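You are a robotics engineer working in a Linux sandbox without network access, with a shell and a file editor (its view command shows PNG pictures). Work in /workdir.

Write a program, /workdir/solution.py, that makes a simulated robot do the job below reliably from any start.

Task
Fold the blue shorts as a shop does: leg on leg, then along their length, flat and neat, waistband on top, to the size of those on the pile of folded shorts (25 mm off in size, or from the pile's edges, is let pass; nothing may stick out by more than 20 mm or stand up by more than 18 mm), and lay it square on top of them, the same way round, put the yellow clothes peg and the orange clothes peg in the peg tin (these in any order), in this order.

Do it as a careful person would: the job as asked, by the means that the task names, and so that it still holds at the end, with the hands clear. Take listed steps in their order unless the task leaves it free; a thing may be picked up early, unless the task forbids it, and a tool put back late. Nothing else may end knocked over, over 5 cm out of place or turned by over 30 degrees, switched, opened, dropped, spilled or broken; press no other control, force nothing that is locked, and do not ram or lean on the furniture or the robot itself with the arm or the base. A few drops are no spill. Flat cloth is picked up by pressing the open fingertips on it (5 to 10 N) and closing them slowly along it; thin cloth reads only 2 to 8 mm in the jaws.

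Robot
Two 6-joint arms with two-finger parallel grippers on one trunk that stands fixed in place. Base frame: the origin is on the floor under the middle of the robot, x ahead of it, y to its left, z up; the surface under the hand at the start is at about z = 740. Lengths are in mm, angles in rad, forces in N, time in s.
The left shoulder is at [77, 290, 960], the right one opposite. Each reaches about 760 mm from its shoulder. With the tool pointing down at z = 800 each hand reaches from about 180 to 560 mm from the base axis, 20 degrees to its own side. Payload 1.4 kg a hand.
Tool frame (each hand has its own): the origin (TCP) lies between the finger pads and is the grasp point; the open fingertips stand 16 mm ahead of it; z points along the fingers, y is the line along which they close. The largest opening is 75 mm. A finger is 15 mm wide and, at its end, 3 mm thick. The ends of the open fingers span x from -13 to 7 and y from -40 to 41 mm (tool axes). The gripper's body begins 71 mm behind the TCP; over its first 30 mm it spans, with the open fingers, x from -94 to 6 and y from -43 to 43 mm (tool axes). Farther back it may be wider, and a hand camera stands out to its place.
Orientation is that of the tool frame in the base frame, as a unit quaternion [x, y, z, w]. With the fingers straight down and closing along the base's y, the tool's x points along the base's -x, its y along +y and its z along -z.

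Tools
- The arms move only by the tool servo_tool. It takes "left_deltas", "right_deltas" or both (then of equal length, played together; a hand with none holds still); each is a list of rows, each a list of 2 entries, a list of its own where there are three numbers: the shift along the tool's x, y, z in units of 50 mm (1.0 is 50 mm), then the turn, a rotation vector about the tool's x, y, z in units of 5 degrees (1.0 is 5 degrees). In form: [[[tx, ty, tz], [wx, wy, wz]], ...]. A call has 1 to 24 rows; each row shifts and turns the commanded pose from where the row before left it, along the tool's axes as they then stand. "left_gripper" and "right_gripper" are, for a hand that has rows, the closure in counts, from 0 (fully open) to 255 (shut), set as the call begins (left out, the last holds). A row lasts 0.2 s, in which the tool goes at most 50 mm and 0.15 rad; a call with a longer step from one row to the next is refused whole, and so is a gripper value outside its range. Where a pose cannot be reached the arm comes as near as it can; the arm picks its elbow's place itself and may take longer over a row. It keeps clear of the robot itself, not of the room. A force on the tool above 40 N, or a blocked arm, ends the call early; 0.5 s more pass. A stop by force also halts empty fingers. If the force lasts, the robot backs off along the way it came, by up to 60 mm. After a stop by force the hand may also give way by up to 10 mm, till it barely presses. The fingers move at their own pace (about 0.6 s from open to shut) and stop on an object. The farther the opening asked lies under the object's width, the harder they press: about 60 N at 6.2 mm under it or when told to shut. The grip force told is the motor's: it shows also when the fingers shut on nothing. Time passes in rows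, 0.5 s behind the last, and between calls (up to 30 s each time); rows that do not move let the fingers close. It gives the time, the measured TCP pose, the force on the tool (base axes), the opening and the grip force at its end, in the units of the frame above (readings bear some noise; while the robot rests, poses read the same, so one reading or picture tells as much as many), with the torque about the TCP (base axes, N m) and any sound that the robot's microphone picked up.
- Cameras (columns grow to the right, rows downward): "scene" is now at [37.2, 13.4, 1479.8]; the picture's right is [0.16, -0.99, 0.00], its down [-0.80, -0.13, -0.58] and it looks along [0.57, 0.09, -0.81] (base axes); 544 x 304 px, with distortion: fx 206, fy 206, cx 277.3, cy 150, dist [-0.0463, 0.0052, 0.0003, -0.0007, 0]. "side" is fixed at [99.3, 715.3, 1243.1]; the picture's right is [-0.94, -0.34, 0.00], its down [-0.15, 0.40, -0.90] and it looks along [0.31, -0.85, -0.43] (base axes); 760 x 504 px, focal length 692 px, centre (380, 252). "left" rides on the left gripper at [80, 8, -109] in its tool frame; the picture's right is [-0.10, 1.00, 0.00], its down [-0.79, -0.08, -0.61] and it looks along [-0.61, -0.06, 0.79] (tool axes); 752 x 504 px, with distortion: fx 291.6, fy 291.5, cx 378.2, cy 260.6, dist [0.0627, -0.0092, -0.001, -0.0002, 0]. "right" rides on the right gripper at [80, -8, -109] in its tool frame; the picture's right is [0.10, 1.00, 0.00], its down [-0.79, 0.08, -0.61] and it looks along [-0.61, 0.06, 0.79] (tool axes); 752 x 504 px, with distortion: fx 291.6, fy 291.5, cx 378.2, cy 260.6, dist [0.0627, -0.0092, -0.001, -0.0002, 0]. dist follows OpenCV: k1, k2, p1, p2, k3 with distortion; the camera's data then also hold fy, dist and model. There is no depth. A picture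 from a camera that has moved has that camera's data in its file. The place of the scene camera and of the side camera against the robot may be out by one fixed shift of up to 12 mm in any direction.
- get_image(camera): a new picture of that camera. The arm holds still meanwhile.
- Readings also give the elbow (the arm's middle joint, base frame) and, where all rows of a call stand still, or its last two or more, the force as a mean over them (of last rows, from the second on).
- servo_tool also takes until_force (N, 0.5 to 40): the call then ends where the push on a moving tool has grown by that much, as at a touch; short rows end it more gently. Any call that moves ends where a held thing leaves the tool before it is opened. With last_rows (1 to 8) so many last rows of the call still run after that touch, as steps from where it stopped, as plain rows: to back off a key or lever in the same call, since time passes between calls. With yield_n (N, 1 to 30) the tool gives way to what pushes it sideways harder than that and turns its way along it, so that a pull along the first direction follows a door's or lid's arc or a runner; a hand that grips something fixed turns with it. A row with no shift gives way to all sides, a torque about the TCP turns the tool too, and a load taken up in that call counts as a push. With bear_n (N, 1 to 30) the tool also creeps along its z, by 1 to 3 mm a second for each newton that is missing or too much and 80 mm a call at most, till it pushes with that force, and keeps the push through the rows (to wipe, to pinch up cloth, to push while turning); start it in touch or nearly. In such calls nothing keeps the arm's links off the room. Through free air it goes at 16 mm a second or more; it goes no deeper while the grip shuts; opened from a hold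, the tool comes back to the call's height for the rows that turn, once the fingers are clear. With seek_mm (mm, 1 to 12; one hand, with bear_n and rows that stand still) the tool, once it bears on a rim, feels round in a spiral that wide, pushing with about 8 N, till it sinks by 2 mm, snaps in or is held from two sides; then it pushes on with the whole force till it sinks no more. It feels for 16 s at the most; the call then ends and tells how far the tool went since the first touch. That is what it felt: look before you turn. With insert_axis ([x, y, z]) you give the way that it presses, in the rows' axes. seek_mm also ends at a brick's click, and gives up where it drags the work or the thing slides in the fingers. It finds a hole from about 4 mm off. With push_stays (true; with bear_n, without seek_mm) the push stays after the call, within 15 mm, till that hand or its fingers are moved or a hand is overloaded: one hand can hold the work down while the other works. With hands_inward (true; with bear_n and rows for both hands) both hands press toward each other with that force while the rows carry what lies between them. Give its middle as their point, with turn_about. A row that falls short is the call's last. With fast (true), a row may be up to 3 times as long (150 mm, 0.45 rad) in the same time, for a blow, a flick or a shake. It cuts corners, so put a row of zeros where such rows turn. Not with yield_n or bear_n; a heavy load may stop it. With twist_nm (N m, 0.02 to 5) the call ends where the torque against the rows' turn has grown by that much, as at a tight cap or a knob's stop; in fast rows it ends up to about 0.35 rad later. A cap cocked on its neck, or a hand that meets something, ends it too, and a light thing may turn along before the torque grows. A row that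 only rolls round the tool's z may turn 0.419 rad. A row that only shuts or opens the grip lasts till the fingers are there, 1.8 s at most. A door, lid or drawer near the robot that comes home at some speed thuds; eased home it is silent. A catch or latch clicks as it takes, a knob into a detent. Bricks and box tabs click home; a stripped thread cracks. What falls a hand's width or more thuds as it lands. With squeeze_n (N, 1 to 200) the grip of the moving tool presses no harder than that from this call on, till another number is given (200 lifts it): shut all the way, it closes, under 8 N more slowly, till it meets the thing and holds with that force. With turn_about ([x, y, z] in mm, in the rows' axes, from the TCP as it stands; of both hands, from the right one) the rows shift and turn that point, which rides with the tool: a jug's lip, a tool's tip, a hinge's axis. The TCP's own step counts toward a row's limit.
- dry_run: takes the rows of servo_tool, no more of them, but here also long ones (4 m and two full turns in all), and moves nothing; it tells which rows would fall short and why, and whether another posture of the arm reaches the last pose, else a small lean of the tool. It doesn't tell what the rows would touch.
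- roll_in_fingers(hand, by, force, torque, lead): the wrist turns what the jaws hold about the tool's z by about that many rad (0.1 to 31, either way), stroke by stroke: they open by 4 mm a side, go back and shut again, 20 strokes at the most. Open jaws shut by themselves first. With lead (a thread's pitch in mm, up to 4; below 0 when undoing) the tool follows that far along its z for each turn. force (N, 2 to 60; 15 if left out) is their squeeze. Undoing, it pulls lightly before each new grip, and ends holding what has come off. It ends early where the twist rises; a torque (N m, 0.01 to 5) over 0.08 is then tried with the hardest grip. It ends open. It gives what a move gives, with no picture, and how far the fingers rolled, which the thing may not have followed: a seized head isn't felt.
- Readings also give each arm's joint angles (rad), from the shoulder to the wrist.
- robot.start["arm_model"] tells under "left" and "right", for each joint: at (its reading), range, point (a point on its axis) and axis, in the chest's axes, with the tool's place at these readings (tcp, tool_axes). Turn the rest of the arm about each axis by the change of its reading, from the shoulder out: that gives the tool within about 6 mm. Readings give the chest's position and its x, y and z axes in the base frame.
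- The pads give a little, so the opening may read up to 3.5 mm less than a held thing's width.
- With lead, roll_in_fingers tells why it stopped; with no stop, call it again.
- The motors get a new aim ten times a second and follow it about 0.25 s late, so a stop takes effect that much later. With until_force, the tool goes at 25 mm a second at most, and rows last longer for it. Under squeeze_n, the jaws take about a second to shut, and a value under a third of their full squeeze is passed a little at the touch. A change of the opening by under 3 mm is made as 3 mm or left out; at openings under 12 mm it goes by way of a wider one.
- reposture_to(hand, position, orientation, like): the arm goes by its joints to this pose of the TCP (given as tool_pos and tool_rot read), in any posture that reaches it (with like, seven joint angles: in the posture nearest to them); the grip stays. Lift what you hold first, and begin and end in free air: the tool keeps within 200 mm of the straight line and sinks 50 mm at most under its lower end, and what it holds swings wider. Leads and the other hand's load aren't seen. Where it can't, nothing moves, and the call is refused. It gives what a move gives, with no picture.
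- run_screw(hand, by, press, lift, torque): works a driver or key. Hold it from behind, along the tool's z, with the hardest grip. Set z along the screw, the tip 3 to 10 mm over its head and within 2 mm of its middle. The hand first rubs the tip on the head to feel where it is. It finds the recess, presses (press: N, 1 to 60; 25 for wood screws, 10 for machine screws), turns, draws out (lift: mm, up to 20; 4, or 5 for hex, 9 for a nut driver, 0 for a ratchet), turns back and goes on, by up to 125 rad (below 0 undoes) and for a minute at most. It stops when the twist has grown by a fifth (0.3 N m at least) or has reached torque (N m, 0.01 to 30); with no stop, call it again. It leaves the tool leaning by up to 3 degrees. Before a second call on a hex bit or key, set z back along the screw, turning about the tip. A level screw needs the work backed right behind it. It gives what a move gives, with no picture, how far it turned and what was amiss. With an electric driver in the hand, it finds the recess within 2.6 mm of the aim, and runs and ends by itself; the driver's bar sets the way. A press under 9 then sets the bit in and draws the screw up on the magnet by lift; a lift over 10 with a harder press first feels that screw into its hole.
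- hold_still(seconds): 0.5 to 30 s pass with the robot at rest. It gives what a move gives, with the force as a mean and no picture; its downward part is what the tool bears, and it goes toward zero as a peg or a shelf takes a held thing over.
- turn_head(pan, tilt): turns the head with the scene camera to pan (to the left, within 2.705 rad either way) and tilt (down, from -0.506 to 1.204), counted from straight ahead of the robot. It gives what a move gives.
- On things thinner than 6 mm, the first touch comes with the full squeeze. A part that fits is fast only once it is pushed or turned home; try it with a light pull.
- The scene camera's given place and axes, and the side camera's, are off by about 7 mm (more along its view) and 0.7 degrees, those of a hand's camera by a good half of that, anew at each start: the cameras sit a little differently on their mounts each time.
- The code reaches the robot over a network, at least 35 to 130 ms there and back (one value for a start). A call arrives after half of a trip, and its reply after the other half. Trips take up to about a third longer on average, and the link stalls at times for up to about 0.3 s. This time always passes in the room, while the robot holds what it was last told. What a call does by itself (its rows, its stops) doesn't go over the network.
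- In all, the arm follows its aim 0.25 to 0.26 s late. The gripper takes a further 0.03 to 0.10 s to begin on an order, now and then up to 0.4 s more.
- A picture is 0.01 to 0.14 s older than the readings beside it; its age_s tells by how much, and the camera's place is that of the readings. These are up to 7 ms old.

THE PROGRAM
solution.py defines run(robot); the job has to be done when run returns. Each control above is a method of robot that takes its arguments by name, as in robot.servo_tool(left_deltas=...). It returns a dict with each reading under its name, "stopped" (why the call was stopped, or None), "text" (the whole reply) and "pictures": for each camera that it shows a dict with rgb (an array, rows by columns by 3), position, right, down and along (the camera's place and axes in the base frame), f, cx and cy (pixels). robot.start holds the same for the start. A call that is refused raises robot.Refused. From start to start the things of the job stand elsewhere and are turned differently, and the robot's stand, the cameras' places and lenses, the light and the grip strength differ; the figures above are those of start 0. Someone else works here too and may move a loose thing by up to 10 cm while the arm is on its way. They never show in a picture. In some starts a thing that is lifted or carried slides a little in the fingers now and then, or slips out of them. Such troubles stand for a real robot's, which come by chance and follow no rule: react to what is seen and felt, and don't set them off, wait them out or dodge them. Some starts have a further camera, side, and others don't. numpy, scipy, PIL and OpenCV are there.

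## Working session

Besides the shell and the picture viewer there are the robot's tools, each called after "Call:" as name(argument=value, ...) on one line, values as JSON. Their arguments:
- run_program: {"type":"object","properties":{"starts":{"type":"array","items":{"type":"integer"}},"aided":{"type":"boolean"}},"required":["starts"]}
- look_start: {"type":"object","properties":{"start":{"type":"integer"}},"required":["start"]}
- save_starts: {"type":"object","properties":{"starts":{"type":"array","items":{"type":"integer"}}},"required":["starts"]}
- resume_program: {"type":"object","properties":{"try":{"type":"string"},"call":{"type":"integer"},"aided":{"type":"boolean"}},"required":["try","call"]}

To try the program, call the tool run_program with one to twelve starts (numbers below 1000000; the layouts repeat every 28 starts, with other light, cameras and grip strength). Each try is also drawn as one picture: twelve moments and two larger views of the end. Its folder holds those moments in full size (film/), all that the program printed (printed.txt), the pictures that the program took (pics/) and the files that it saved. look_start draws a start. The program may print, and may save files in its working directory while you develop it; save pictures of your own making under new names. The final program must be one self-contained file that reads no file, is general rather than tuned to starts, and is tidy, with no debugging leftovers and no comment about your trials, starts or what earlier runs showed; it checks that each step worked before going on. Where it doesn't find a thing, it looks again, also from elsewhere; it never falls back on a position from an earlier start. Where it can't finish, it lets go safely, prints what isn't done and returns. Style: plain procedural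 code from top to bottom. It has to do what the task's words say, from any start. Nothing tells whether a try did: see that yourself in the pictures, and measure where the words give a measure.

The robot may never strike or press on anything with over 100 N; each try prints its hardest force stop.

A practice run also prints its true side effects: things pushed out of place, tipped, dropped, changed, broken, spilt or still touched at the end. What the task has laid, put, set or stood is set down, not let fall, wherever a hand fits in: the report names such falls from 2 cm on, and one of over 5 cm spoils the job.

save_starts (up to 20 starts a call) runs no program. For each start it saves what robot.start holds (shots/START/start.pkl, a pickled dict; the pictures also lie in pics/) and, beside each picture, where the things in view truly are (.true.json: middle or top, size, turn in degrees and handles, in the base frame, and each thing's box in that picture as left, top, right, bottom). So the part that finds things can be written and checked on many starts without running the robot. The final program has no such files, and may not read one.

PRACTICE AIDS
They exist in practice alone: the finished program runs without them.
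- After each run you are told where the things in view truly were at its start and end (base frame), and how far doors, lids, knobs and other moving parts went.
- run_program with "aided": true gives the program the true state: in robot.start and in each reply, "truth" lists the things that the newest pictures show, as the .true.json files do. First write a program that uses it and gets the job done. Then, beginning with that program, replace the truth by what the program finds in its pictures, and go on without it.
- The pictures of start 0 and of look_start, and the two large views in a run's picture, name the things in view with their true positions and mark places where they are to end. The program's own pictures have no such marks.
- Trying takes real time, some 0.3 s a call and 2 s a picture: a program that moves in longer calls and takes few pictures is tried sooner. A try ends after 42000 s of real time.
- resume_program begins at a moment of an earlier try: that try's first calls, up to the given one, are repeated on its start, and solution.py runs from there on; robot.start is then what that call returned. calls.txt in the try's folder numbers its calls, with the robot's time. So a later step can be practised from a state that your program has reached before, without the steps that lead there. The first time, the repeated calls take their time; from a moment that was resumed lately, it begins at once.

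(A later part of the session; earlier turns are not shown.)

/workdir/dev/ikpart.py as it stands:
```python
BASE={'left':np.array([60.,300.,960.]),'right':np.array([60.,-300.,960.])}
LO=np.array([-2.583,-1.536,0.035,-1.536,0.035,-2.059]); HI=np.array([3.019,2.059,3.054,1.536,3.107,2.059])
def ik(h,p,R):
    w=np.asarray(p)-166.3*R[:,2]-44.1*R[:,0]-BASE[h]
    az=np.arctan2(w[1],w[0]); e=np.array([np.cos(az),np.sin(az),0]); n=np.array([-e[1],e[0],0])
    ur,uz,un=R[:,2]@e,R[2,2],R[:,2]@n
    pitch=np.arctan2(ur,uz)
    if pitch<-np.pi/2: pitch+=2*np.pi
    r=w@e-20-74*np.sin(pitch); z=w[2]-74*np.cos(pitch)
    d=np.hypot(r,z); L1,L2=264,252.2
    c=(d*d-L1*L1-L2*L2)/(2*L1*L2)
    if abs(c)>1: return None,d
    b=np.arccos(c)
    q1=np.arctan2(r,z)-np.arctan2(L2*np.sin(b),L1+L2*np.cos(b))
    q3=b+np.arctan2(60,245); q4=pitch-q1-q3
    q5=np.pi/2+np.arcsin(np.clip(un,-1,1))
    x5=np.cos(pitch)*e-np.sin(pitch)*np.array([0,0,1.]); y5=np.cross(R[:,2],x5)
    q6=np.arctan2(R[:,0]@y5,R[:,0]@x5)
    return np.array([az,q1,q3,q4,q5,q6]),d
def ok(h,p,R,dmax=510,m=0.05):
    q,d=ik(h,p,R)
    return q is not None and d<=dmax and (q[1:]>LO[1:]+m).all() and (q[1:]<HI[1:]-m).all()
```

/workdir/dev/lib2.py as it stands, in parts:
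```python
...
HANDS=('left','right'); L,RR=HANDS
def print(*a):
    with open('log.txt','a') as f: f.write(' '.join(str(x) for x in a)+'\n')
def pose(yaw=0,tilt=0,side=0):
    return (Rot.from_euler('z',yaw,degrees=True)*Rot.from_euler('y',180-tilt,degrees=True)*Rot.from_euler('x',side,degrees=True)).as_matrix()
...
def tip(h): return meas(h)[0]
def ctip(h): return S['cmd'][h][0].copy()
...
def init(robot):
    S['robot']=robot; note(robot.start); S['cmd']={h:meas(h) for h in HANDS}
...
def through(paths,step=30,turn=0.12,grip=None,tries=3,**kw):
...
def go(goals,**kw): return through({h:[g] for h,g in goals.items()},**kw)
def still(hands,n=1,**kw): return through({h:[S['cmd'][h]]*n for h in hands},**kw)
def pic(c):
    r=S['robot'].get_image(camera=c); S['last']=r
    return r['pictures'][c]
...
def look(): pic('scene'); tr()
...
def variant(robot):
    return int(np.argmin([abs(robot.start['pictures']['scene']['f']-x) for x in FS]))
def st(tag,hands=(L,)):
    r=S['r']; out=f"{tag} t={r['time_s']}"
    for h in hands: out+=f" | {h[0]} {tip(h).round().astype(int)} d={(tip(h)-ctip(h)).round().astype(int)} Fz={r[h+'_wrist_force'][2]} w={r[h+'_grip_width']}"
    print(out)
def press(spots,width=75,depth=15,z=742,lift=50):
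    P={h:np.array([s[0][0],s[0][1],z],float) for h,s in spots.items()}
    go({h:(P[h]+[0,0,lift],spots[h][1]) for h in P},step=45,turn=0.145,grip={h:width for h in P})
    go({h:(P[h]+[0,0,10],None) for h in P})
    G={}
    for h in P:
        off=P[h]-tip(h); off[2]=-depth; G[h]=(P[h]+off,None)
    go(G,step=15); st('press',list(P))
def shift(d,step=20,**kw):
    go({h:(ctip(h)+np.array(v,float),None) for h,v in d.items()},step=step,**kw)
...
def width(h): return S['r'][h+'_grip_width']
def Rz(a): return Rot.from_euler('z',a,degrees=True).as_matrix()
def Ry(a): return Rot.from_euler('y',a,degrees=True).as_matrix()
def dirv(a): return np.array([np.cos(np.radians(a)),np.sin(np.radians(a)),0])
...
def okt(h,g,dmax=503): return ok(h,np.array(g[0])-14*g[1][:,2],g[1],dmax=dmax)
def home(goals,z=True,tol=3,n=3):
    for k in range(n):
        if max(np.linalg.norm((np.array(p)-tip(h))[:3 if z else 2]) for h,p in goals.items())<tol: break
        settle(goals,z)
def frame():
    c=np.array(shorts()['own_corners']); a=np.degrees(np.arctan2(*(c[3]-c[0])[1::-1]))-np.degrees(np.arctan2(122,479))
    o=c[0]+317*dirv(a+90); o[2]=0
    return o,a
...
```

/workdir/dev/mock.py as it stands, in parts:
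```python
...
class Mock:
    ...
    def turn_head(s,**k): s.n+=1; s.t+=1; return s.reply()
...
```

View /workdir/view/a.png

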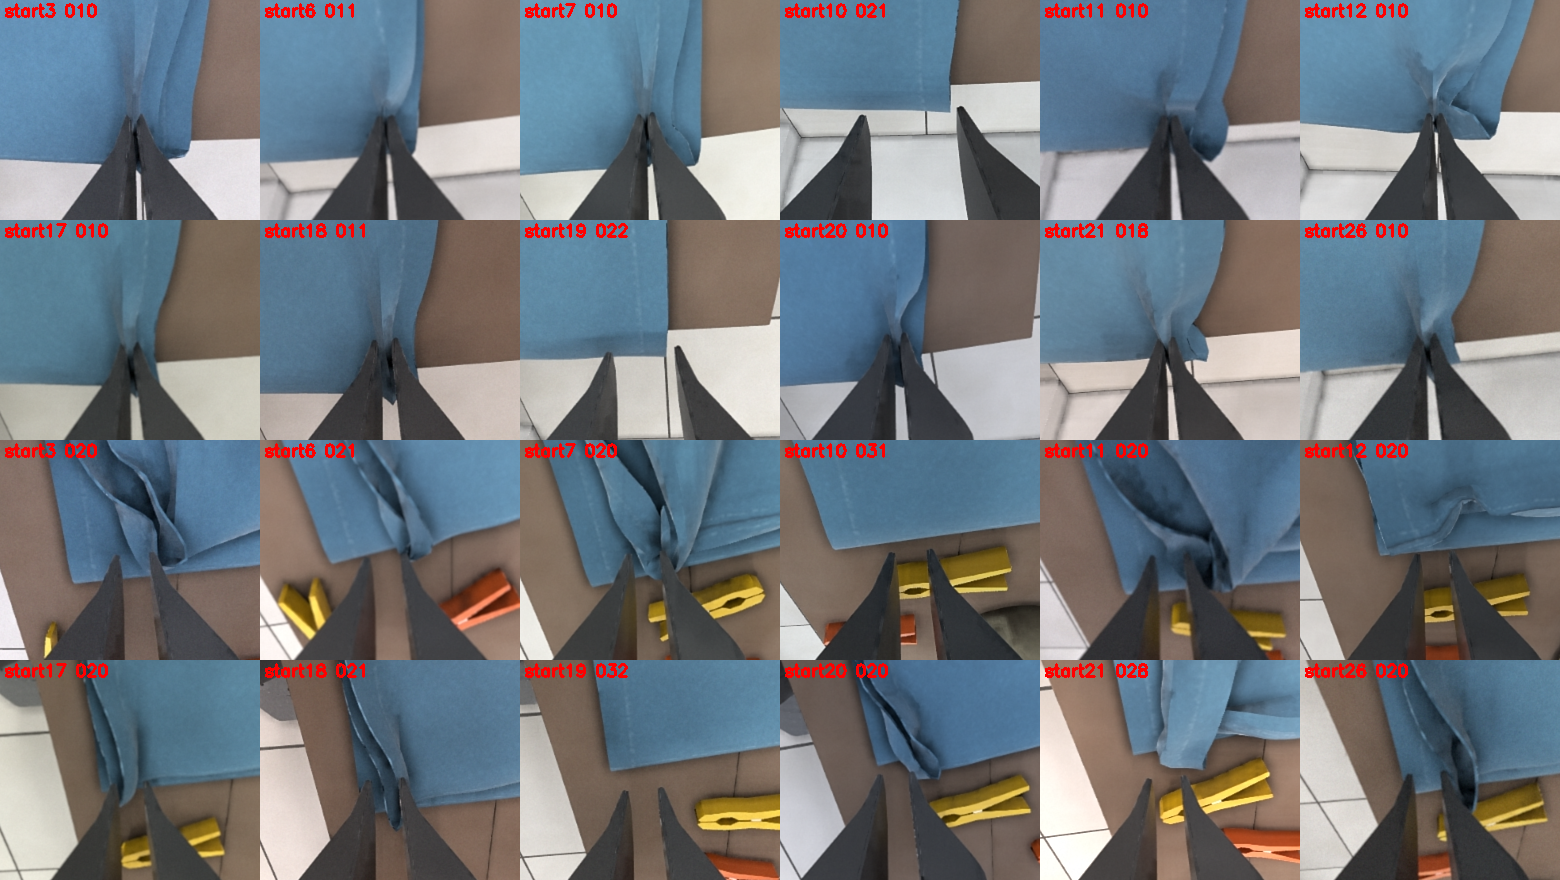

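```bash
cd /workdir/dev; for s in 6 17 18 20 21; do echo $s $(grep -E "^(press|close)" ../runs/010_start$s/log.txt | cut -d'|' -f1 | tr '\n' ';'); done
cat > e7.py <<'E'
def slowshut(hands,w,mode):
    if mode=='steps':
        for g in np.arange(w-10,12,-10): still(hands,grip={h:g for h in hands})
        still(hands,grip={h:0 for h in hands},squeeze_n=7)
    else: still(hands,grip={h:0 for h in hands},squeeze_n=mode)
    still(hands,grip={h:0 for h in hands},squeeze_n=200)
def fold1(o,H2,B,shape,ys,step):
    w,u0,v=40,-2,284; u=u0+w/2
    T=next((t for t in (0,10,15,20,25) if okt(L,(o+[45,-300,790],pose(-90,t)),500)),30)
    for k in range(2):
        press({L:((o[0]+u+6*k,o[1]+v),pose(90,T))},width=w,depth=13)
        slowshut([L],w,7); st('close')
        if width(L)>0.7: break
        still([L],grip={L:w}); shift({L:(0,0,50)})
    pic(L); v=tip(L)[1]-o[1]
    a=ctip(L); b=o+[u0+w+6*k-6,-v-4,0]; pts=[]
    n=int(round(600/step))
    for s in np.linspace(0,1,n+1)[1:]:
        h=np.interp(s,[0,.04,.1,.17,.25,.42,.93,1],[0,35,58,68,68,H2,H2,min(H2,22)])
        bx=np.sin(np.pi*s)**0.8 if shape=='sym' else np.interp(s,[0,.1,.25,.4,.7,1],[0,.6,1,.9,0,0])
        p=a+(b-a)*s+[B*bx,0,0]; p[2]=745+h
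        pts.append((p,pose(90-180*min(1,s/ys)**0.8,T*abs(2*s-1))))
    cut=[0,n] if step>40 else [0,int(n*.5),int(n*.75),n]
    for i,j in zip(cut,cut[1:]):
        through({L:pts[i:j]},step=149,turn=0.44,fast=True); st('arc')
        if j<n: pic('scene')
    home({L:(b[0],b[1],754)},n=2); st('end'); pic(L)
    still([L],grip={L:30}); shift({L:(0,0,50)}); pic(L)
    through({L:[([330,200,950],pose(-70,20)),([330,450,930],pose(-50,30))]},step=100,turn=0.3,fast=True)
def fold2(o,a,w,depth,mode,vr):
    V={L:28,RR:vr}
    P={h:o+202*dirv(a)-V[h]*dirv(a+90) for h in HANDS}
    tr_=next((t for t in (15,20,25,30,35) if okt(RR,(P[RR]+[0,0,800],Rz(a)@pose(80,t)),495)),40)
    B={L:pose(-90,33),RR:pose(80,tr_)}
    go({h:(P[h]+[0,(60 if h==L else -60),860],Rz(a)@B[h]) for h in HANDS},step=100,turn=0.3,fast=True,grip={h:w for h in HANDS})
    press({h:(P[h][:2],Rz(a)@B[h]) for h in HANDS},width=w,z=744,depth=depth)
    slowshut(HANDS,w,mode); st('close2',HANDS); pic(RR); pic(L)
    go({h:(P[h]+[0,0,900],Rz(a)@Ry(-45)@B[h]) for h in HANDS},step=48,turn=0.145); st('hang',HANDS); pic(RR)
F1=[(25,80,'sym',1,25),(25,80,'sym',.4,25),(40,80,'sym',.4,25),(25,30,'sym',.4,25),(25,140,'sym',.4,25),(40,140,'sym',1,25),
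    (25,80,'early',.4,25),(40,80,'early',.4,25),(25,80,'sym',.5,60),(70,80,'sym',.8,90),(70,80,'sym',.4,25),(15,80,'sym',.4,25)]
ST=[0,13,22,27,5,7,18,19,3,17,20,12]
def main(robot):
    init(robot); v=variant(robot); i=ST.index(v)
    f2=([75,60][i//6],[20,28][i//3%2],[3,7,'steps'][i%3],245)
    print('start',v,F1[i],f2)
    robot.turn_head(pan=0.3,tilt=1.05)
    go({L:([300,480,950],pose(45,0)),RR:([220,-520,1000],pose(20,10))},step=100,turn=0.3,fast=True)
    look(); o,a=frame()
    fold1(o,*F1[i]); look(); o,a=frame()
    fold2(o,a,*f2)
E
cat lib2.py ikpart.py e7.py > ../solution.py; python3 mock.py 0 13 22 27 5 7 18 19 3 17 20 12 | cut -c1-220
```

```text
6 press t=7.1 ;close t=10.5 ;press t=31.6 ;close2 t=39.1 ;press t=78.6 ;
17 press t=7.5 ;close t=10.5 ;press t=32.5 ;close2 t=38.0 ;press t=78.7 ;
18 press t=8.0 ;close t=15.3 ;press t=42.3 ;close2 t=48.7 ;press t=90.5 ;
20 press t=7.6 ;close t=11.5 ;press t=38.2 ;close2 t=44.9 ;press t=85.8 ;
21 press t=7.0 ;close t=10.5 ;press t=15.2 ;close t=18.7 ;press t=44.1 ;close2 t=49.0 ;press t=88.6 ;
0 t 27 calls 31 pics 10
13 t 28 calls 31 pics 10
22 t 32 calls 37 pics 10
27 t 28 calls 31 pics 10
5 t 28 calls 31 pics 10
7 t 32 calls 37 pics 10
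18 t 28 calls 31 pics 10
19 t 27 calls 31 pics 10
3 t 28 calls 31 pics 8
17 t 24 calls 27 pics 8
20 t 28 calls 31 pics 10
12 t 31 calls 35 pics 10
```

Call:
run_program(starts=[0,13,22,27,5,7,18,19,3,17,20,12], aided=true)

```text
start 0: the program ran to its end; ended at 37 s after 32 calls; force stops 0; side effects: line shorts is still touched; picture: runs/011_start0/film.png
truly, at the start (base frame, mm): blue shorts middle [503.0, 260.0, 743.0], its own corners (two of the hem, then the upper outer ends) [[265.0, -57.0, 746.0], [265.0, 577.0, 746.0], [745.0, 458.0, 747.0], [744.0, 65.0, 750.0]], the middle of its top edge [745.0, 260.0, 743.0], 100% lying open; yellow clothes peg middle [325.0, -98.0, 748.0], turned -11.0 degrees; peg tin top [324.0, -249.0, 744.0], turned -90.0 degrees; orange clothes peg middle [333.0, -160.0, 748.0], turned 8.0 degrees; peg tin middle [324.0, -249.0, 765.0], turned -90.0 degrees; folded red shorts middle [547.0, -245.0, 764.0], turned -89.0 degrees; folded beige shorts middle [540.0, -239.0, 748.0], turned -91.0 degrees; red stopper middle [393.0, -445.0, 785.0], turned -90.0 degrees; green stopper middle [445.0, -445.0, 785.0], turned -90.0 degrees; mustard lid middle [506.0, -445.0, 774.0], turned -90.0 degrees; cruet post middle [565.0, -445.0, 806.0], turned -90.0 degrees; mustard pot middle [385.0, -555.0, 762.0], turned -90.0 degrees
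truly, at the end (base frame, mm): blue shorts middle [479.0, 125.0, 801.0], its own corners (two of the hem, then the upper outer ends) [[365.0, -63.0, 742.0], [364.0, -43.0, 754.0], [614.0, 79.0, 757.0], [627.0, 79.0, 748.0]], the middle of its top edge [620.0, 268.0, 748.0], 27% lying open; yellow clothes peg middle [325.0, -98.0, 748.0], turned -11.0 degrees; peg tin top [324.0, -249.0, 744.0], turned -90.0 degrees; orange clothes peg middle [333.0, -160.0, 748.0], turned 8.0 degrees; folded red shorts middle [547.0, -245.0, 764.0], turned -89.0 degrees; folded beige shorts middle [540.0, -239.0, 748.0], turned -91.0 degrees; peg tin middle [324.0, -249.0, 765.0], turned -90.0 degrees

start 13: the program ran to its end; ended at 49 s after 39 calls; force stops 0; side effects: line shorts is still touched; picture: runs/011_start13/film.png
truly, at the start (base frame, mm): blue shorts middle [503.0, 260.0, 743.0], its own corners (two of the hem, then the upper outer ends) [[265.0, -57.0, 746.0], [265.0, 577.0, 746.0], [745.0, 458.0, 747.0], [744.0, 65.0, 750.0]], the middle of its top edge [745.0, 260.0, 743.0], 100% lying open; yellow clothes peg middle [308.0, -74.0, 748.0], turned -1.0 degrees; peg tin top [340.0, -263.0, 744.0], turned -88.0 degrees; orange clothes peg middle [308.0, -130.0, 748.0], turned 4.0 degrees; peg tin middle [340.0, -263.0, 765.0], turned -88.0 degrees; folded red shorts middle [565.0, -228.0, 764.0], turned -86.0 degrees; folded beige shorts middle [558.0, -222.0, 748.0], turned -88.0 degrees; red stopper middle [393.0, -445.0, 785.0], turned -90.0 degrees; green stopper middle [445.0, -445.0, 785.0], turned -90.0 degrees; mustard lid middle [506.0, -445.0, 774.0], turned -90.0 degrees; cruet post middle [565.0, -445.0, 806.0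], turned -90.0 degrees
truly, at the end (base frame, mm): blue shorts middle [482.0, 132.0, 802.0], its own corners (two of the hem, then the upper outer ends) [[356.0, -37.0, 742.0], [368.0, -23.0, 766.0], [612.0, 85.0, 757.0], [624.0, 77.0, 748.0]], the middle of its top edge [618.0, 269.0, 743.0], 26% lying open; yellow clothes peg middle [308.0, -74.0, 748.0], turned -1.0 degrees; peg tin top [340.0, -263.0, 744.0], turned -88.0 degrees; orange clothes peg middle [308.0, -130.0, 748.0], turned 4.0 degrees; folded red shorts middle [565.0, -228.0, 764.0], turned -86.0 degrees; folded beige shorts middle [558.0, -222.0, 748.0], turned -88.0 degrees; peg tin middle [340.0, -263.0, 765.0], turned -88.0 degrees

start 22: the program ran to its end; ended at 55 s after 45 calls; force stops 0; side effects: line shorts is still touched; picture: runs/011_start22/film.png
truly, at the start (base frame, mm): blue shorts middle [503.0, 210.0, 743.0], its own corners (two of the hem, then the upper outer ends) [[265.0, -107.0, 746.0], [265.0, 527.0, 746.0], [745.0, 408.0, 747.0], [744.0, 15.0, 750.0]], the middle of its top edge [745.0, 210.0, 743.0], 100% lying open; yellow clothes peg middle [304.0, -153.0, 748.0], turned 7.0 degrees; peg tin top [329.0, -354.0, 744.0], turned -87.0 degrees; orange clothes peg middle [344.0, -215.0, 748.0], turned 18.0 degrees; peg tin middle [329.0, -354.0, 765.0], turned -87.0 degrees; folded red shorts middle [550.0, -271.0, 764.0], turned -88.0 degrees; folded beige shorts middle [543.0, -265.0, 748.0], turned -90.0 degrees; red stopper middle [393.0, -495.0, 785.0], turned -90.0 degrees; green stopper middle [445.0, -495.0, 785.0], turned -90.0 degrees; mustard lid middle [506.0, -495.0, 774.0], turned -90.0 degrees; cruet post middle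 [565.0, -495.0, 806.0], turned -90.0 degrees; mustard pot middle [385.0, -605.0, 762.0], turned -90.0 degrees
truly, at the end (base frame, mm): blue shorts middle [485.0, 76.0, 805.0], its own corners (two of the hem, then the upper outer ends) [[380.0, -109.0, 742.0], [393.0, -82.0, 748.0], [624.0, 39.0, 756.0], [625.0, 25.0, 748.0]], the middle of its top edge [624.0, 218.0, 742.0], 26% lying open; yellow clothes peg middle [304.0, -153.0, 748.0], turned 7.0 degrees; peg tin top [329.0, -354.0, 744.0], turned -87.0 degrees; orange clothes peg middle [344.0, -215.0, 748.0], turned 18.0 degrees; folded red shorts middle [550.0, -271.0, 764.0], turned -88.0 degrees; folded beige shorts middle [543.0, -265.0, 748.0], turned -90.0 degrees; peg tin middle [329.0, -354.0, 765.0], turned -87.0 degrees

start 27: the program ran to its end; ended at 47 s after 39 calls; force stops 0; side effects: line shorts is still touched; picture: runs/011_start27/film.png
truly, at the start (base frame, mm): blue shorts middle [503.0, 210.0, 743.0], its own corners (two of the hem, then the upper outer ends) [[265.0, -107.0, 746.0], [265.0, 527.0, 746.0], [745.0, 408.0, 747.0], [744.0, 15.0, 750.0]], the middle of its top edge [745.0, 210.0, 743.0], 100% lying open; yellow clothes peg middle [326.0, -130.0, 748.0], turned -4.0 degrees; peg tin top [334.0, -337.0, 744.0], turned -116.0 degrees; orange clothes peg middle [331.0, -222.0, 748.0], turned -4.0 degrees; peg tin middle [334.0, -337.0, 765.0], turned -116.0 degrees; folded red shorts middle [571.0, -278.0, 764.0], turned -90.0 degrees; folded beige shorts middle [564.0, -273.0, 748.0], turned -92.0 degrees; red stopper middle [393.0, -495.0, 785.0], turned -90.0 degrees; green stopper middle [445.0, -495.0, 785.0], turned -90.0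 degrees; mustard lid middle [506.0, -495.0, 774.0], turned -90.0 degrees; cruet post middle [565.0, -495.0, 806.0], turned -90.0 degrees; mustard pot middle [385.0, -605.0, 762.0], turned -90.0 degrees
truly, at the end (base frame, mm): blue shorts middle [488.0, 79.0, 799.0], its own corners (two of the hem, then the upper outer ends) [[352.0, -89.0, 742.0], [385.0, -87.0, 759.0], [635.0, 39.0, 755.0], [638.0, 20.0, 749.0]], the middle of its top edge [633.0, 214.0, 742.0], 28% lying open; yellow clothes peg middle [326.0, -130.0, 748.0], turned -4.0 degrees; peg tin top [334.0, -337.0, 744.0], turned -116.0 degrees; orange clothes peg middle [331.0, -222.0, 748.0], turned -4.0 degrees; folded red shorts middle [571.0, -278.0, 764.0], turned -90.0 degrees; folded beige shorts middle [564.0, -273.0, 748.0], turned -92.0 degrees; peg tin middle [334.0, -337.0, 765.0], turned -116.0 degrees

start 5: the program ran to its end; ended at 38 s after 32 calls; force stops 0; side effects: line shorts is still touched; picture: runs/011_start5/film.png
truly, at the start (base frame, mm): blue shorts middle [503.0, 260.0, 743.0], its own corners (two of the hem, then the upper outer ends) [[265.0, -57.0, 746.0], [265.0, 577.0, 746.0], [745.0, 458.0, 747.0], [744.0, 65.0, 750.0]], the middle of its top edge [745.0, 260.0, 743.0], 100% lying open; yellow clothes peg middle [318.0, -84.0, 748.0], turned 16.0 degrees; peg tin top [367.0, -267.0, 744.0], turned -98.0 degrees; orange clothes peg middle [300.0, -142.0, 748.0], turned 10.0 degrees; peg tin middle [367.0, -267.0, 765.0], turned -98.0 degrees; red stopper middle [393.0, -445.0, 785.0], turned -90.0 degrees; folded red shorts middle [618.0, -214.0, 764.0], turned -84.0 degrees; folded beige shorts middle [612.0, -209.0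, 748.0], turned -87.0 degrees; green stopper middle [445.0, -445.0, 785.0], turned -90.0 degrees; mustard lid middle [506.0, -445.0, 774.0], turned -90.0 degrees; cruet post middle [565.0, -445.0, 806.0], turned -90.0 degrees
truly, at the end (base frame, mm): blue shorts middle [484.0, 137.0, 800.0], its own corners (two of the hem, then the upper outer ends) [[359.0, -44.0, 743.0], [412.0, 4.0, 755.0], [630.0, 115.0, 752.0], [632.0, 75.0, 749.0]], the middle of its top edge [625.0, 270.0, 741.0], 28% lying open; yellow clothes peg middle [318.0, -84.0, 748.0], turned 16.0 degrees; peg tin top [367.0, -267.0, 744.0], turned -98.0 degrees; orange clothes peg middle [300.0, -142.0, 748.0], turned 10.0 degrees; folded beige shorts middle [612.0, -209.0, 748.0], turned -87.0 degrees; folded red shorts middle [618.0, -214.0, 764.0], turned -84.0 degrees; peg tin middle [367.0, -267.0, 765.0], turned -98.0 degrees

start 7: the program ran to its end; ended at 46 s after 39 calls; force stops 0; side effects: line shorts is still touched; picture: runs/011_start7/film.png
truly, at the start (base frame, mm): blue shorts middle [503.0, 210.0, 743.0], its own corners (two of the hem, then the upper outer ends) [[265.0, -107.0, 746.0], [265.0, 527.0, 746.0], [745.0, 408.0, 747.0], [744.0, 15.0, 750.0]], the middle of its top edge [745.0, 210.0, 743.0], 100% lying open; yellow clothes peg middle [345.0, -135.0, 748.0], turned -162.0 degrees; peg tin top [363.0, -318.0, 744.0], turned -57.0 degrees; orange clothes peg middle [349.0, -202.0, 748.0], turned -13.0 degrees; peg tin middle [363.0, -318.0, 765.0], turned -57.0 degrees; folded red shorts middle [614.0, -254.0, 764.0], turned -85.0 degrees; red stopper middle [393.0, -495.0, 785.0], turned -90.0 degrees; folded beige shorts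 middle [607.0, -249.0, 748.0], turned -87.0 degrees; green stopper middle [445.0, -495.0, 785.0], turned -90.0 degrees; mustard lid middle [506.0, -495.0, 774.0], turned -90.0 degrees
truly, at the end (base frame, mm): blue shorts middle [482.0, 69.0, 798.0], its own corners (two of the hem, then the upper outer ends) [[366.0, -106.0, 742.0], [361.0, -99.0, 756.0], [622.0, 14.0, 756.0], [635.0, 24.0, 747.0]], the middle of its top edge [628.0, 204.0, 754.0], 26% lying open; yellow clothes peg middle [345.0, -135.0, 748.0], turned -162.0 degrees; peg tin top [363.0, -318.0, 744.0], turned -57.0 degrees; orange clothes peg middle [349.0, -202.0, 748.0], turned -13.0 degrees; folded red shorts middle [614.0, -254.0, 764.0], turned -85.0 degrees; folded beige shorts middle [607.0, -249.0, 748.0], turned -87.0 degrees; peg tin middle [363.0, -318.0, 765.0], turned -57.0 degrees

start 18: the program ran to its end; ended at 38 s after 32 calls; force stops 0; side effects: line shorts is still touched; picture: runs/011_start18/film.png
truly, at the start (base frame, mm): blue shorts middle [503.0, 210.0, 743.0], its own corners (two of the hem, then the upper outer ends) [[265.0, -107.0, 746.0], [265.0, 527.0, 746.0], [745.0, 408.0, 747.0], [744.0, 15.0, 750.0]], the middle of its top edge [745.0, 210.0, 743.0], 100% lying open; yellow clothes peg middle [399.0, -128.0, 748.0], turned 13.0 degrees; peg tin top [381.0, -323.0, 744.0], turned -57.0 degrees; orange clothes peg middle [285.0, -215.0, 748.0], turned -9.0 degrees; peg tin middle [381.0, -323.0, 765.0], turned -57.0 degrees; red stopper middle [393.0, -495.0, 785.0], turned -90.0 degrees; green stopper middle [445.0, -495.0, 785.0], turned -90.0 degrees; folded red shorts middle [621.0, -246.0, 764.0], turned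 -87.0 degrees; folded beige shorts middle [615.0, -241.0, 748.0], turned -90.0 degrees; mustard lid middle [506.0, -495.0, 774.0], turned -90.0 degrees; cruet post middle [565.0, -495.0, 806.0], turned -90.0 degrees; mustard pot middle [385.0, -605.0, 762.0], turned -90.0 degrees
truly, at the end (base frame, mm): blue shorts middle [484.0, 74.0, 794.0], its own corners (two of the hem, then the upper outer ends) [[366.0, -120.0, 742.0], [364.0, -103.0, 755.0], [633.0, 37.0, 756.0], [646.0, 28.0, 748.0]], the middle of its top edge [630.0, 220.0, 747.0], 30% lying open; yellow clothes peg middle [399.0, -128.0, 748.0], turned 13.0 degrees; peg tin top [381.0, -323.0, 744.0], turned -57.0 degrees; orange clothes peg middle [285.0, -215.0, 748.0], turned -9.0 degrees; folded red shorts middle [621.0, -246.0, 764.0], turned -87.0 degrees; folded beige shorts middle [615.0, -241.0, 748.0], turned -90.0 degrees; peg tin middle [381.0, -323.0, 765.0], turned -57.0 degrees

start 19: the program ran to its end; ended at 40 s after 32 calls; force stops 0; side effects: line shorts is still touched; picture: runs/011_start19/film.png
truly, at the start (base frame, mm): blue shorts middle [503.0, 260.0, 743.0], its own corners (two of the hem, then the upper outer ends) [[265.0, -57.0, 746.0], [265.0, 577.0, 746.0], [745.0, 458.0, 747.0], [744.0, 65.0, 750.0]], the middle of its top edge [745.0, 260.0, 743.0], 100% lying open; yellow clothes peg middle [347.0, -91.0, 748.0], turned -3.0 degrees; peg tin top [404.0, -246.0, 744.0], turned -89.0 degrees; orange clothes peg middle [337.0, -153.0, 748.0], turned -22.0 degrees; peg tin middle [404.0, -246.0, 765.0], turned -89.0 degrees; red stopper middle [393.0, -445.0, 785.0], turned -90.0 degrees; green stopper middle [445.0,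 -445.0, 785.0], turned -90.0 degrees; folded red shorts middle [630.0, -233.0, 764.0], turned -92.0 degrees; folded beige shorts middle [624.0, -227.0, 748.0], turned -94.0 degrees; mustard lid middle [506.0, -445.0, 774.0], turned -90.0 degrees; cruet post middle [565.0, -445.0, 806.0], turned -90.0 degrees; mustard pot middle [385.0, -555.0, 762.0], turned -90.0 degrees
truly, at the end (base frame, mm): blue shorts middle [478.0, 132.0, 793.0], its own corners (two of the hem, then the upper outer ends) [[334.0, -55.0, 742.0], [354.0, -22.0, 760.0], [627.0, 92.0, 755.0], [640.0, 73.0, 749.0]], the middle of its top edge [631.0, 266.0, 741.0], 32% lying open; yellow clothes peg middle [347.0, -91.0, 748.0], turned -3.0 degrees; peg tin top [404.0, -246.0, 744.0], turned -89.0 degrees; orange clothes peg middle [337.0, -153.0, 748.0], turned -22.0 degrees; peg tin middle [404.0, -246.0, 765.0], turned -89.0 degrees; folded beige shorts middle [624.0, -227.0, 748.0], turned -94.0 degrees; folded red shorts middle [630.0, -233.0, 764.0], turned -92.0 degrees

start 3: the program ran to its end; ended at 45 s after 32 calls; force stops 0; side effects: line shorts is still touched; picture: runs/011_start3/film.png
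truly, at the start (base frame, mm): blue shorts middle [503.0, 210.0, 743.0], its own corners (two of the hem, then the upper outer ends) [[265.0, -107.0, 746.0], [265.0, 527.0, 746.0], [745.0, 408.0, 747.0], [744.0, 15.0, 750.0]], the middle of its top edge [745.0, 210.0, 743.0], 100% lying open; yellow clothes peg middle [245.0, -189.0, 748.0], turned 70.0 degrees; peg tin top [403.0, -329.0, 744.0], turned -86.0 degrees; orange clothes peg middle [386.0, -197.0, 748.0], turned 7.0 degrees; peg tin middle [403.0, -329.0, 765.0], turned -86.0 degrees; red stopper middle [393.0, -495.0, 785.0], turned -90.0 degrees; green stopper middle [445.0, -495.0, 785.0], turned -90.0 degrees; folded red shorts middle [640.0, -256.0, 764.0], turned -87.0 degrees; folded beige shorts middle [633.0, -250.0, 748.0], turned -90.0 degrees; mustard lid middle [506.0, -495.0, 774.0], turned -90.0 degrees; cruet post middle [565.0, -495.0, 806.0], turned -90.0 degrees; mustard pot middle [385.0, -605.0, 762.0], turned -90.0 degrees
truly, at the end (base frame, mm): blue shorts middle [483.0, 81.0, 782.0], its own corners (two of the hem, then the upper outer ends) [[300.0, -70.0, 743.0], [313.0, -68.0, 765.0], [646.0, 16.0, 749.0], [668.0, 41.0, 748.0]], the middle of its top edge [656.0, 206.0, 758.0], 34% lying open; yellow clothes peg middle [245.0, -189.0, 748.0], turned 70.0 degrees; peg tin top [403.0, -329.0, 744.0], turned -86.0 degrees; orange clothes peg middle [386.0, -197.0, 748.0], turned 7.0 degrees; folded beige shorts middle [633.0, -250.0, 748.0], turned -90.0 degrees; folded red shorts middle [640.0, -256.0, 764.0], turned -87.0 degrees; peg tin middle [403.0, -329.0, 765.0], turned -86.0 degrees

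start 17: the program ran to its end; ended at 30 s after 28 calls; force stops 0; side effects: line shorts is still touched; picture: runs/011_start17/film.png
truly, at the start (base frame, mm): blue shorts middle [503.0, 210.0, 743.0], its own corners (two of the hem, then the upper outer ends) [[265.0, -107.0, 746.0], [265.0, 527.0, 746.0], [745.0, 408.0, 747.0], [744.0, 15.0, 750.0]], the middle of its top edge [745.0, 210.0, 743.0], 100% lying open; yellow clothes peg middle [293.0, -154.0, 748.0], turned 13.0 degrees; peg tin top [338.0, -357.0, 744.0], turned -105.0 degrees; orange clothes peg middle [361.0, -244.0, 748.0], turned -18.0 degrees; peg tin middle [338.0, -357.0, 765.0], turned -105.0 degrees; red stopper middle [393.0, -495.0, 785.0], turned -90.0 degrees; green stopper middle [445.0, -495.0, 785.0], turned -90.0 degrees; folded red shorts middle [622.0, -278.0, 764.0], turned -87.0 degrees; mustard lid middle [506.0, -495.0, 774.0], turned -90.0 degrees; folded beige shorts middle [616.0, -273.0, 748.0], turned -90.0 degrees; cruet post middle [565.0, -495.0, 806.0], turned -90.0 degrees; mustard pot middle [385.0, -605.0, 762.0], turned -90.0 degrees
truly, at the end (base frame, mm): blue shorts middle [487.0, 58.0, 794.0], its own corners (two of the hem, then the upper outer ends) [[353.0, -97.0, 742.0], [355.0, -99.0, 771.0], [624.0, -27.0, 743.0], [649.0, 15.0, 748.0]], the middle of its top edge [649.0, 164.0, 758.0], 30% lying open; yellow clothes peg middle [293.0, -154.0, 748.0], turned 13.0 degrees; peg tin top [338.0, -357.0, 744.0], turned -105.0 degrees; orange clothes peg middle [361.0, -244.0, 748.0], turned -18.0 degrees; folded beige shorts middle [616.0, -273.0, 748.0], turned -90.0 degrees; folded red shorts middle [622.0, -278.0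, 764.0], turned -87.0 degrees; peg tin middle [338.0, -357.0, 765.0], turned -105.0 degrees

start 20: the program ran to its end; ended at 36 s after 32 calls; force stops 0; side effects: line shorts is still touched; picture: runs/011_start20/film.png
truly, at the start (base frame, mm): blue shorts middle [503.0, 260.0, 743.0], its own corners (two of the hem, then the upper outer ends) [[265.0, -57.0, 746.0], [265.0, 577.0, 746.0], [745.0, 458.0, 747.0], [744.0, 65.0, 750.0]], the middle of its top edge [745.0, 260.0, 743.0], 100% lying open; yellow clothes peg middle [321.0, -96.0, 748.0], turned 6.0 degrees; peg tin top [335.0, -281.0, 744.0], turned -58.0 degrees; orange clothes peg middle [406.0, -152.0, 748.0], turned -1.0 degrees; peg tin middle [335.0, -281.0, 765.0], turned -58.0 degrees; red stopper middle [393.0, -445.0, 785.0], turned -90.0 degrees; green stopper middle [445.0, -445.0, 785.0], turned -90.0 degrees; mustard lid middle [506.0, -445.0, 774.0], turned -90.0 degrees; folded red shorts middle [662.0, -234.0, 764.0], turned -95.0 degrees; folded beige shorts middle [656.0, -228.0, 748.0], turned -97.0 degrees; cruet post middle [565.0, -445.0, 806.0], turned -90.0 degrees
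truly, at the end (base frame, mm): blue shorts middle [492.0, 125.0, 796.0], its own corners (two of the hem, then the upper outer ends) [[370.0, -61.0, 742.0], [390.0, -62.0, 759.0], [645.0, 96.0, 757.0], [649.0, 87.0, 748.0]], the middle of its top edge [635.0, 279.0, 744.0], 28% lying open; yellow clothes peg middle [321.0, -96.0, 748.0], turned 6.0 degrees; peg tin top [335.0, -281.0, 744.0], turned -58.0 degrees; orange clothes peg middle [406.0, -152.0, 748.0], turned -1.0 degrees; folded beige shorts middle [656.0, -228.0, 748.0], turned -97.0 degrees; folded red shorts middle [662.0, -234.0, 764.0], turned -95.0 degrees; peg tin middle [335.0, -281.0, 765.0], turned -58.0 degrees

start 12: the program ran to its end; ended at 51 s after 44 calls; force stops 0; side effects: line shorts is still touched; picture: runs/011_start12/film.png
truly, at the start (base frame, mm): blue shorts middle [553.0, 210.0, 743.0], its own corners (two of the hem, then the upper outer ends) [[315.0, -107.0, 746.0], [315.0, 527.0, 746.0], [795.0, 408.0, 747.0], [794.0, 15.0, 750.0]], the middle of its top edge [795.0, 210.0, 743.0], 100% lying open; yellow clothes peg middle [371.0, -149.0, 748.0], turned 10.0 degrees; peg tin top [377.0, -335.0, 744.0], turned -98.0 degrees; orange clothes peg middle [354.0, -221.0, 748.0], turned -1.0 degrees; peg tin middle [377.0, -335.0, 765.0], turned -98.0 degrees; folded red shorts middle [598.0, -293.0, 764.0], turned -87.0 degrees; folded beige shorts middle [592.0, -288.0, 748.0], turned -90.0 degrees; red stopper middle [443.0, -495.0, 785.0], turned -90.0 degrees; green stopper middle [495.0, -495.0, 785.0], turned -90.0 degrees; mustard lid middle [556.0, -495.0, 774.0], turned -90.0 degrees; cruet post middle [615.0, -495.0, 806.0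], turned -90.0 degrees
truly, at the end (base frame, mm): blue shorts middle [524.0, 72.0, 794.0], its own corners (two of the hem, then the upper outer ends) [[411.0, -128.0, 744.0], [426.0, -100.0, 773.0], [674.0, 35.0, 757.0], [683.0, 18.0, 749.0]], the middle of its top edge [676.0, 212.0, 743.0], 30% lying open; yellow clothes peg middle [371.0, -149.0, 748.0], turned 10.0 degrees; peg tin top [377.0, -335.0, 744.0], turned -98.0 degrees; orange clothes peg middle [354.0, -221.0, 748.0], turned -1.0 degrees; folded red shorts middle [598.0, -293.0, 764.0], turned -87.0 degrees; folded beige shorts middle [592.0, -288.0, 748.0], turned -90.0 degrees; peg tin middle [377.0, -335.0, 765.0], turned -98.0 degrees
```

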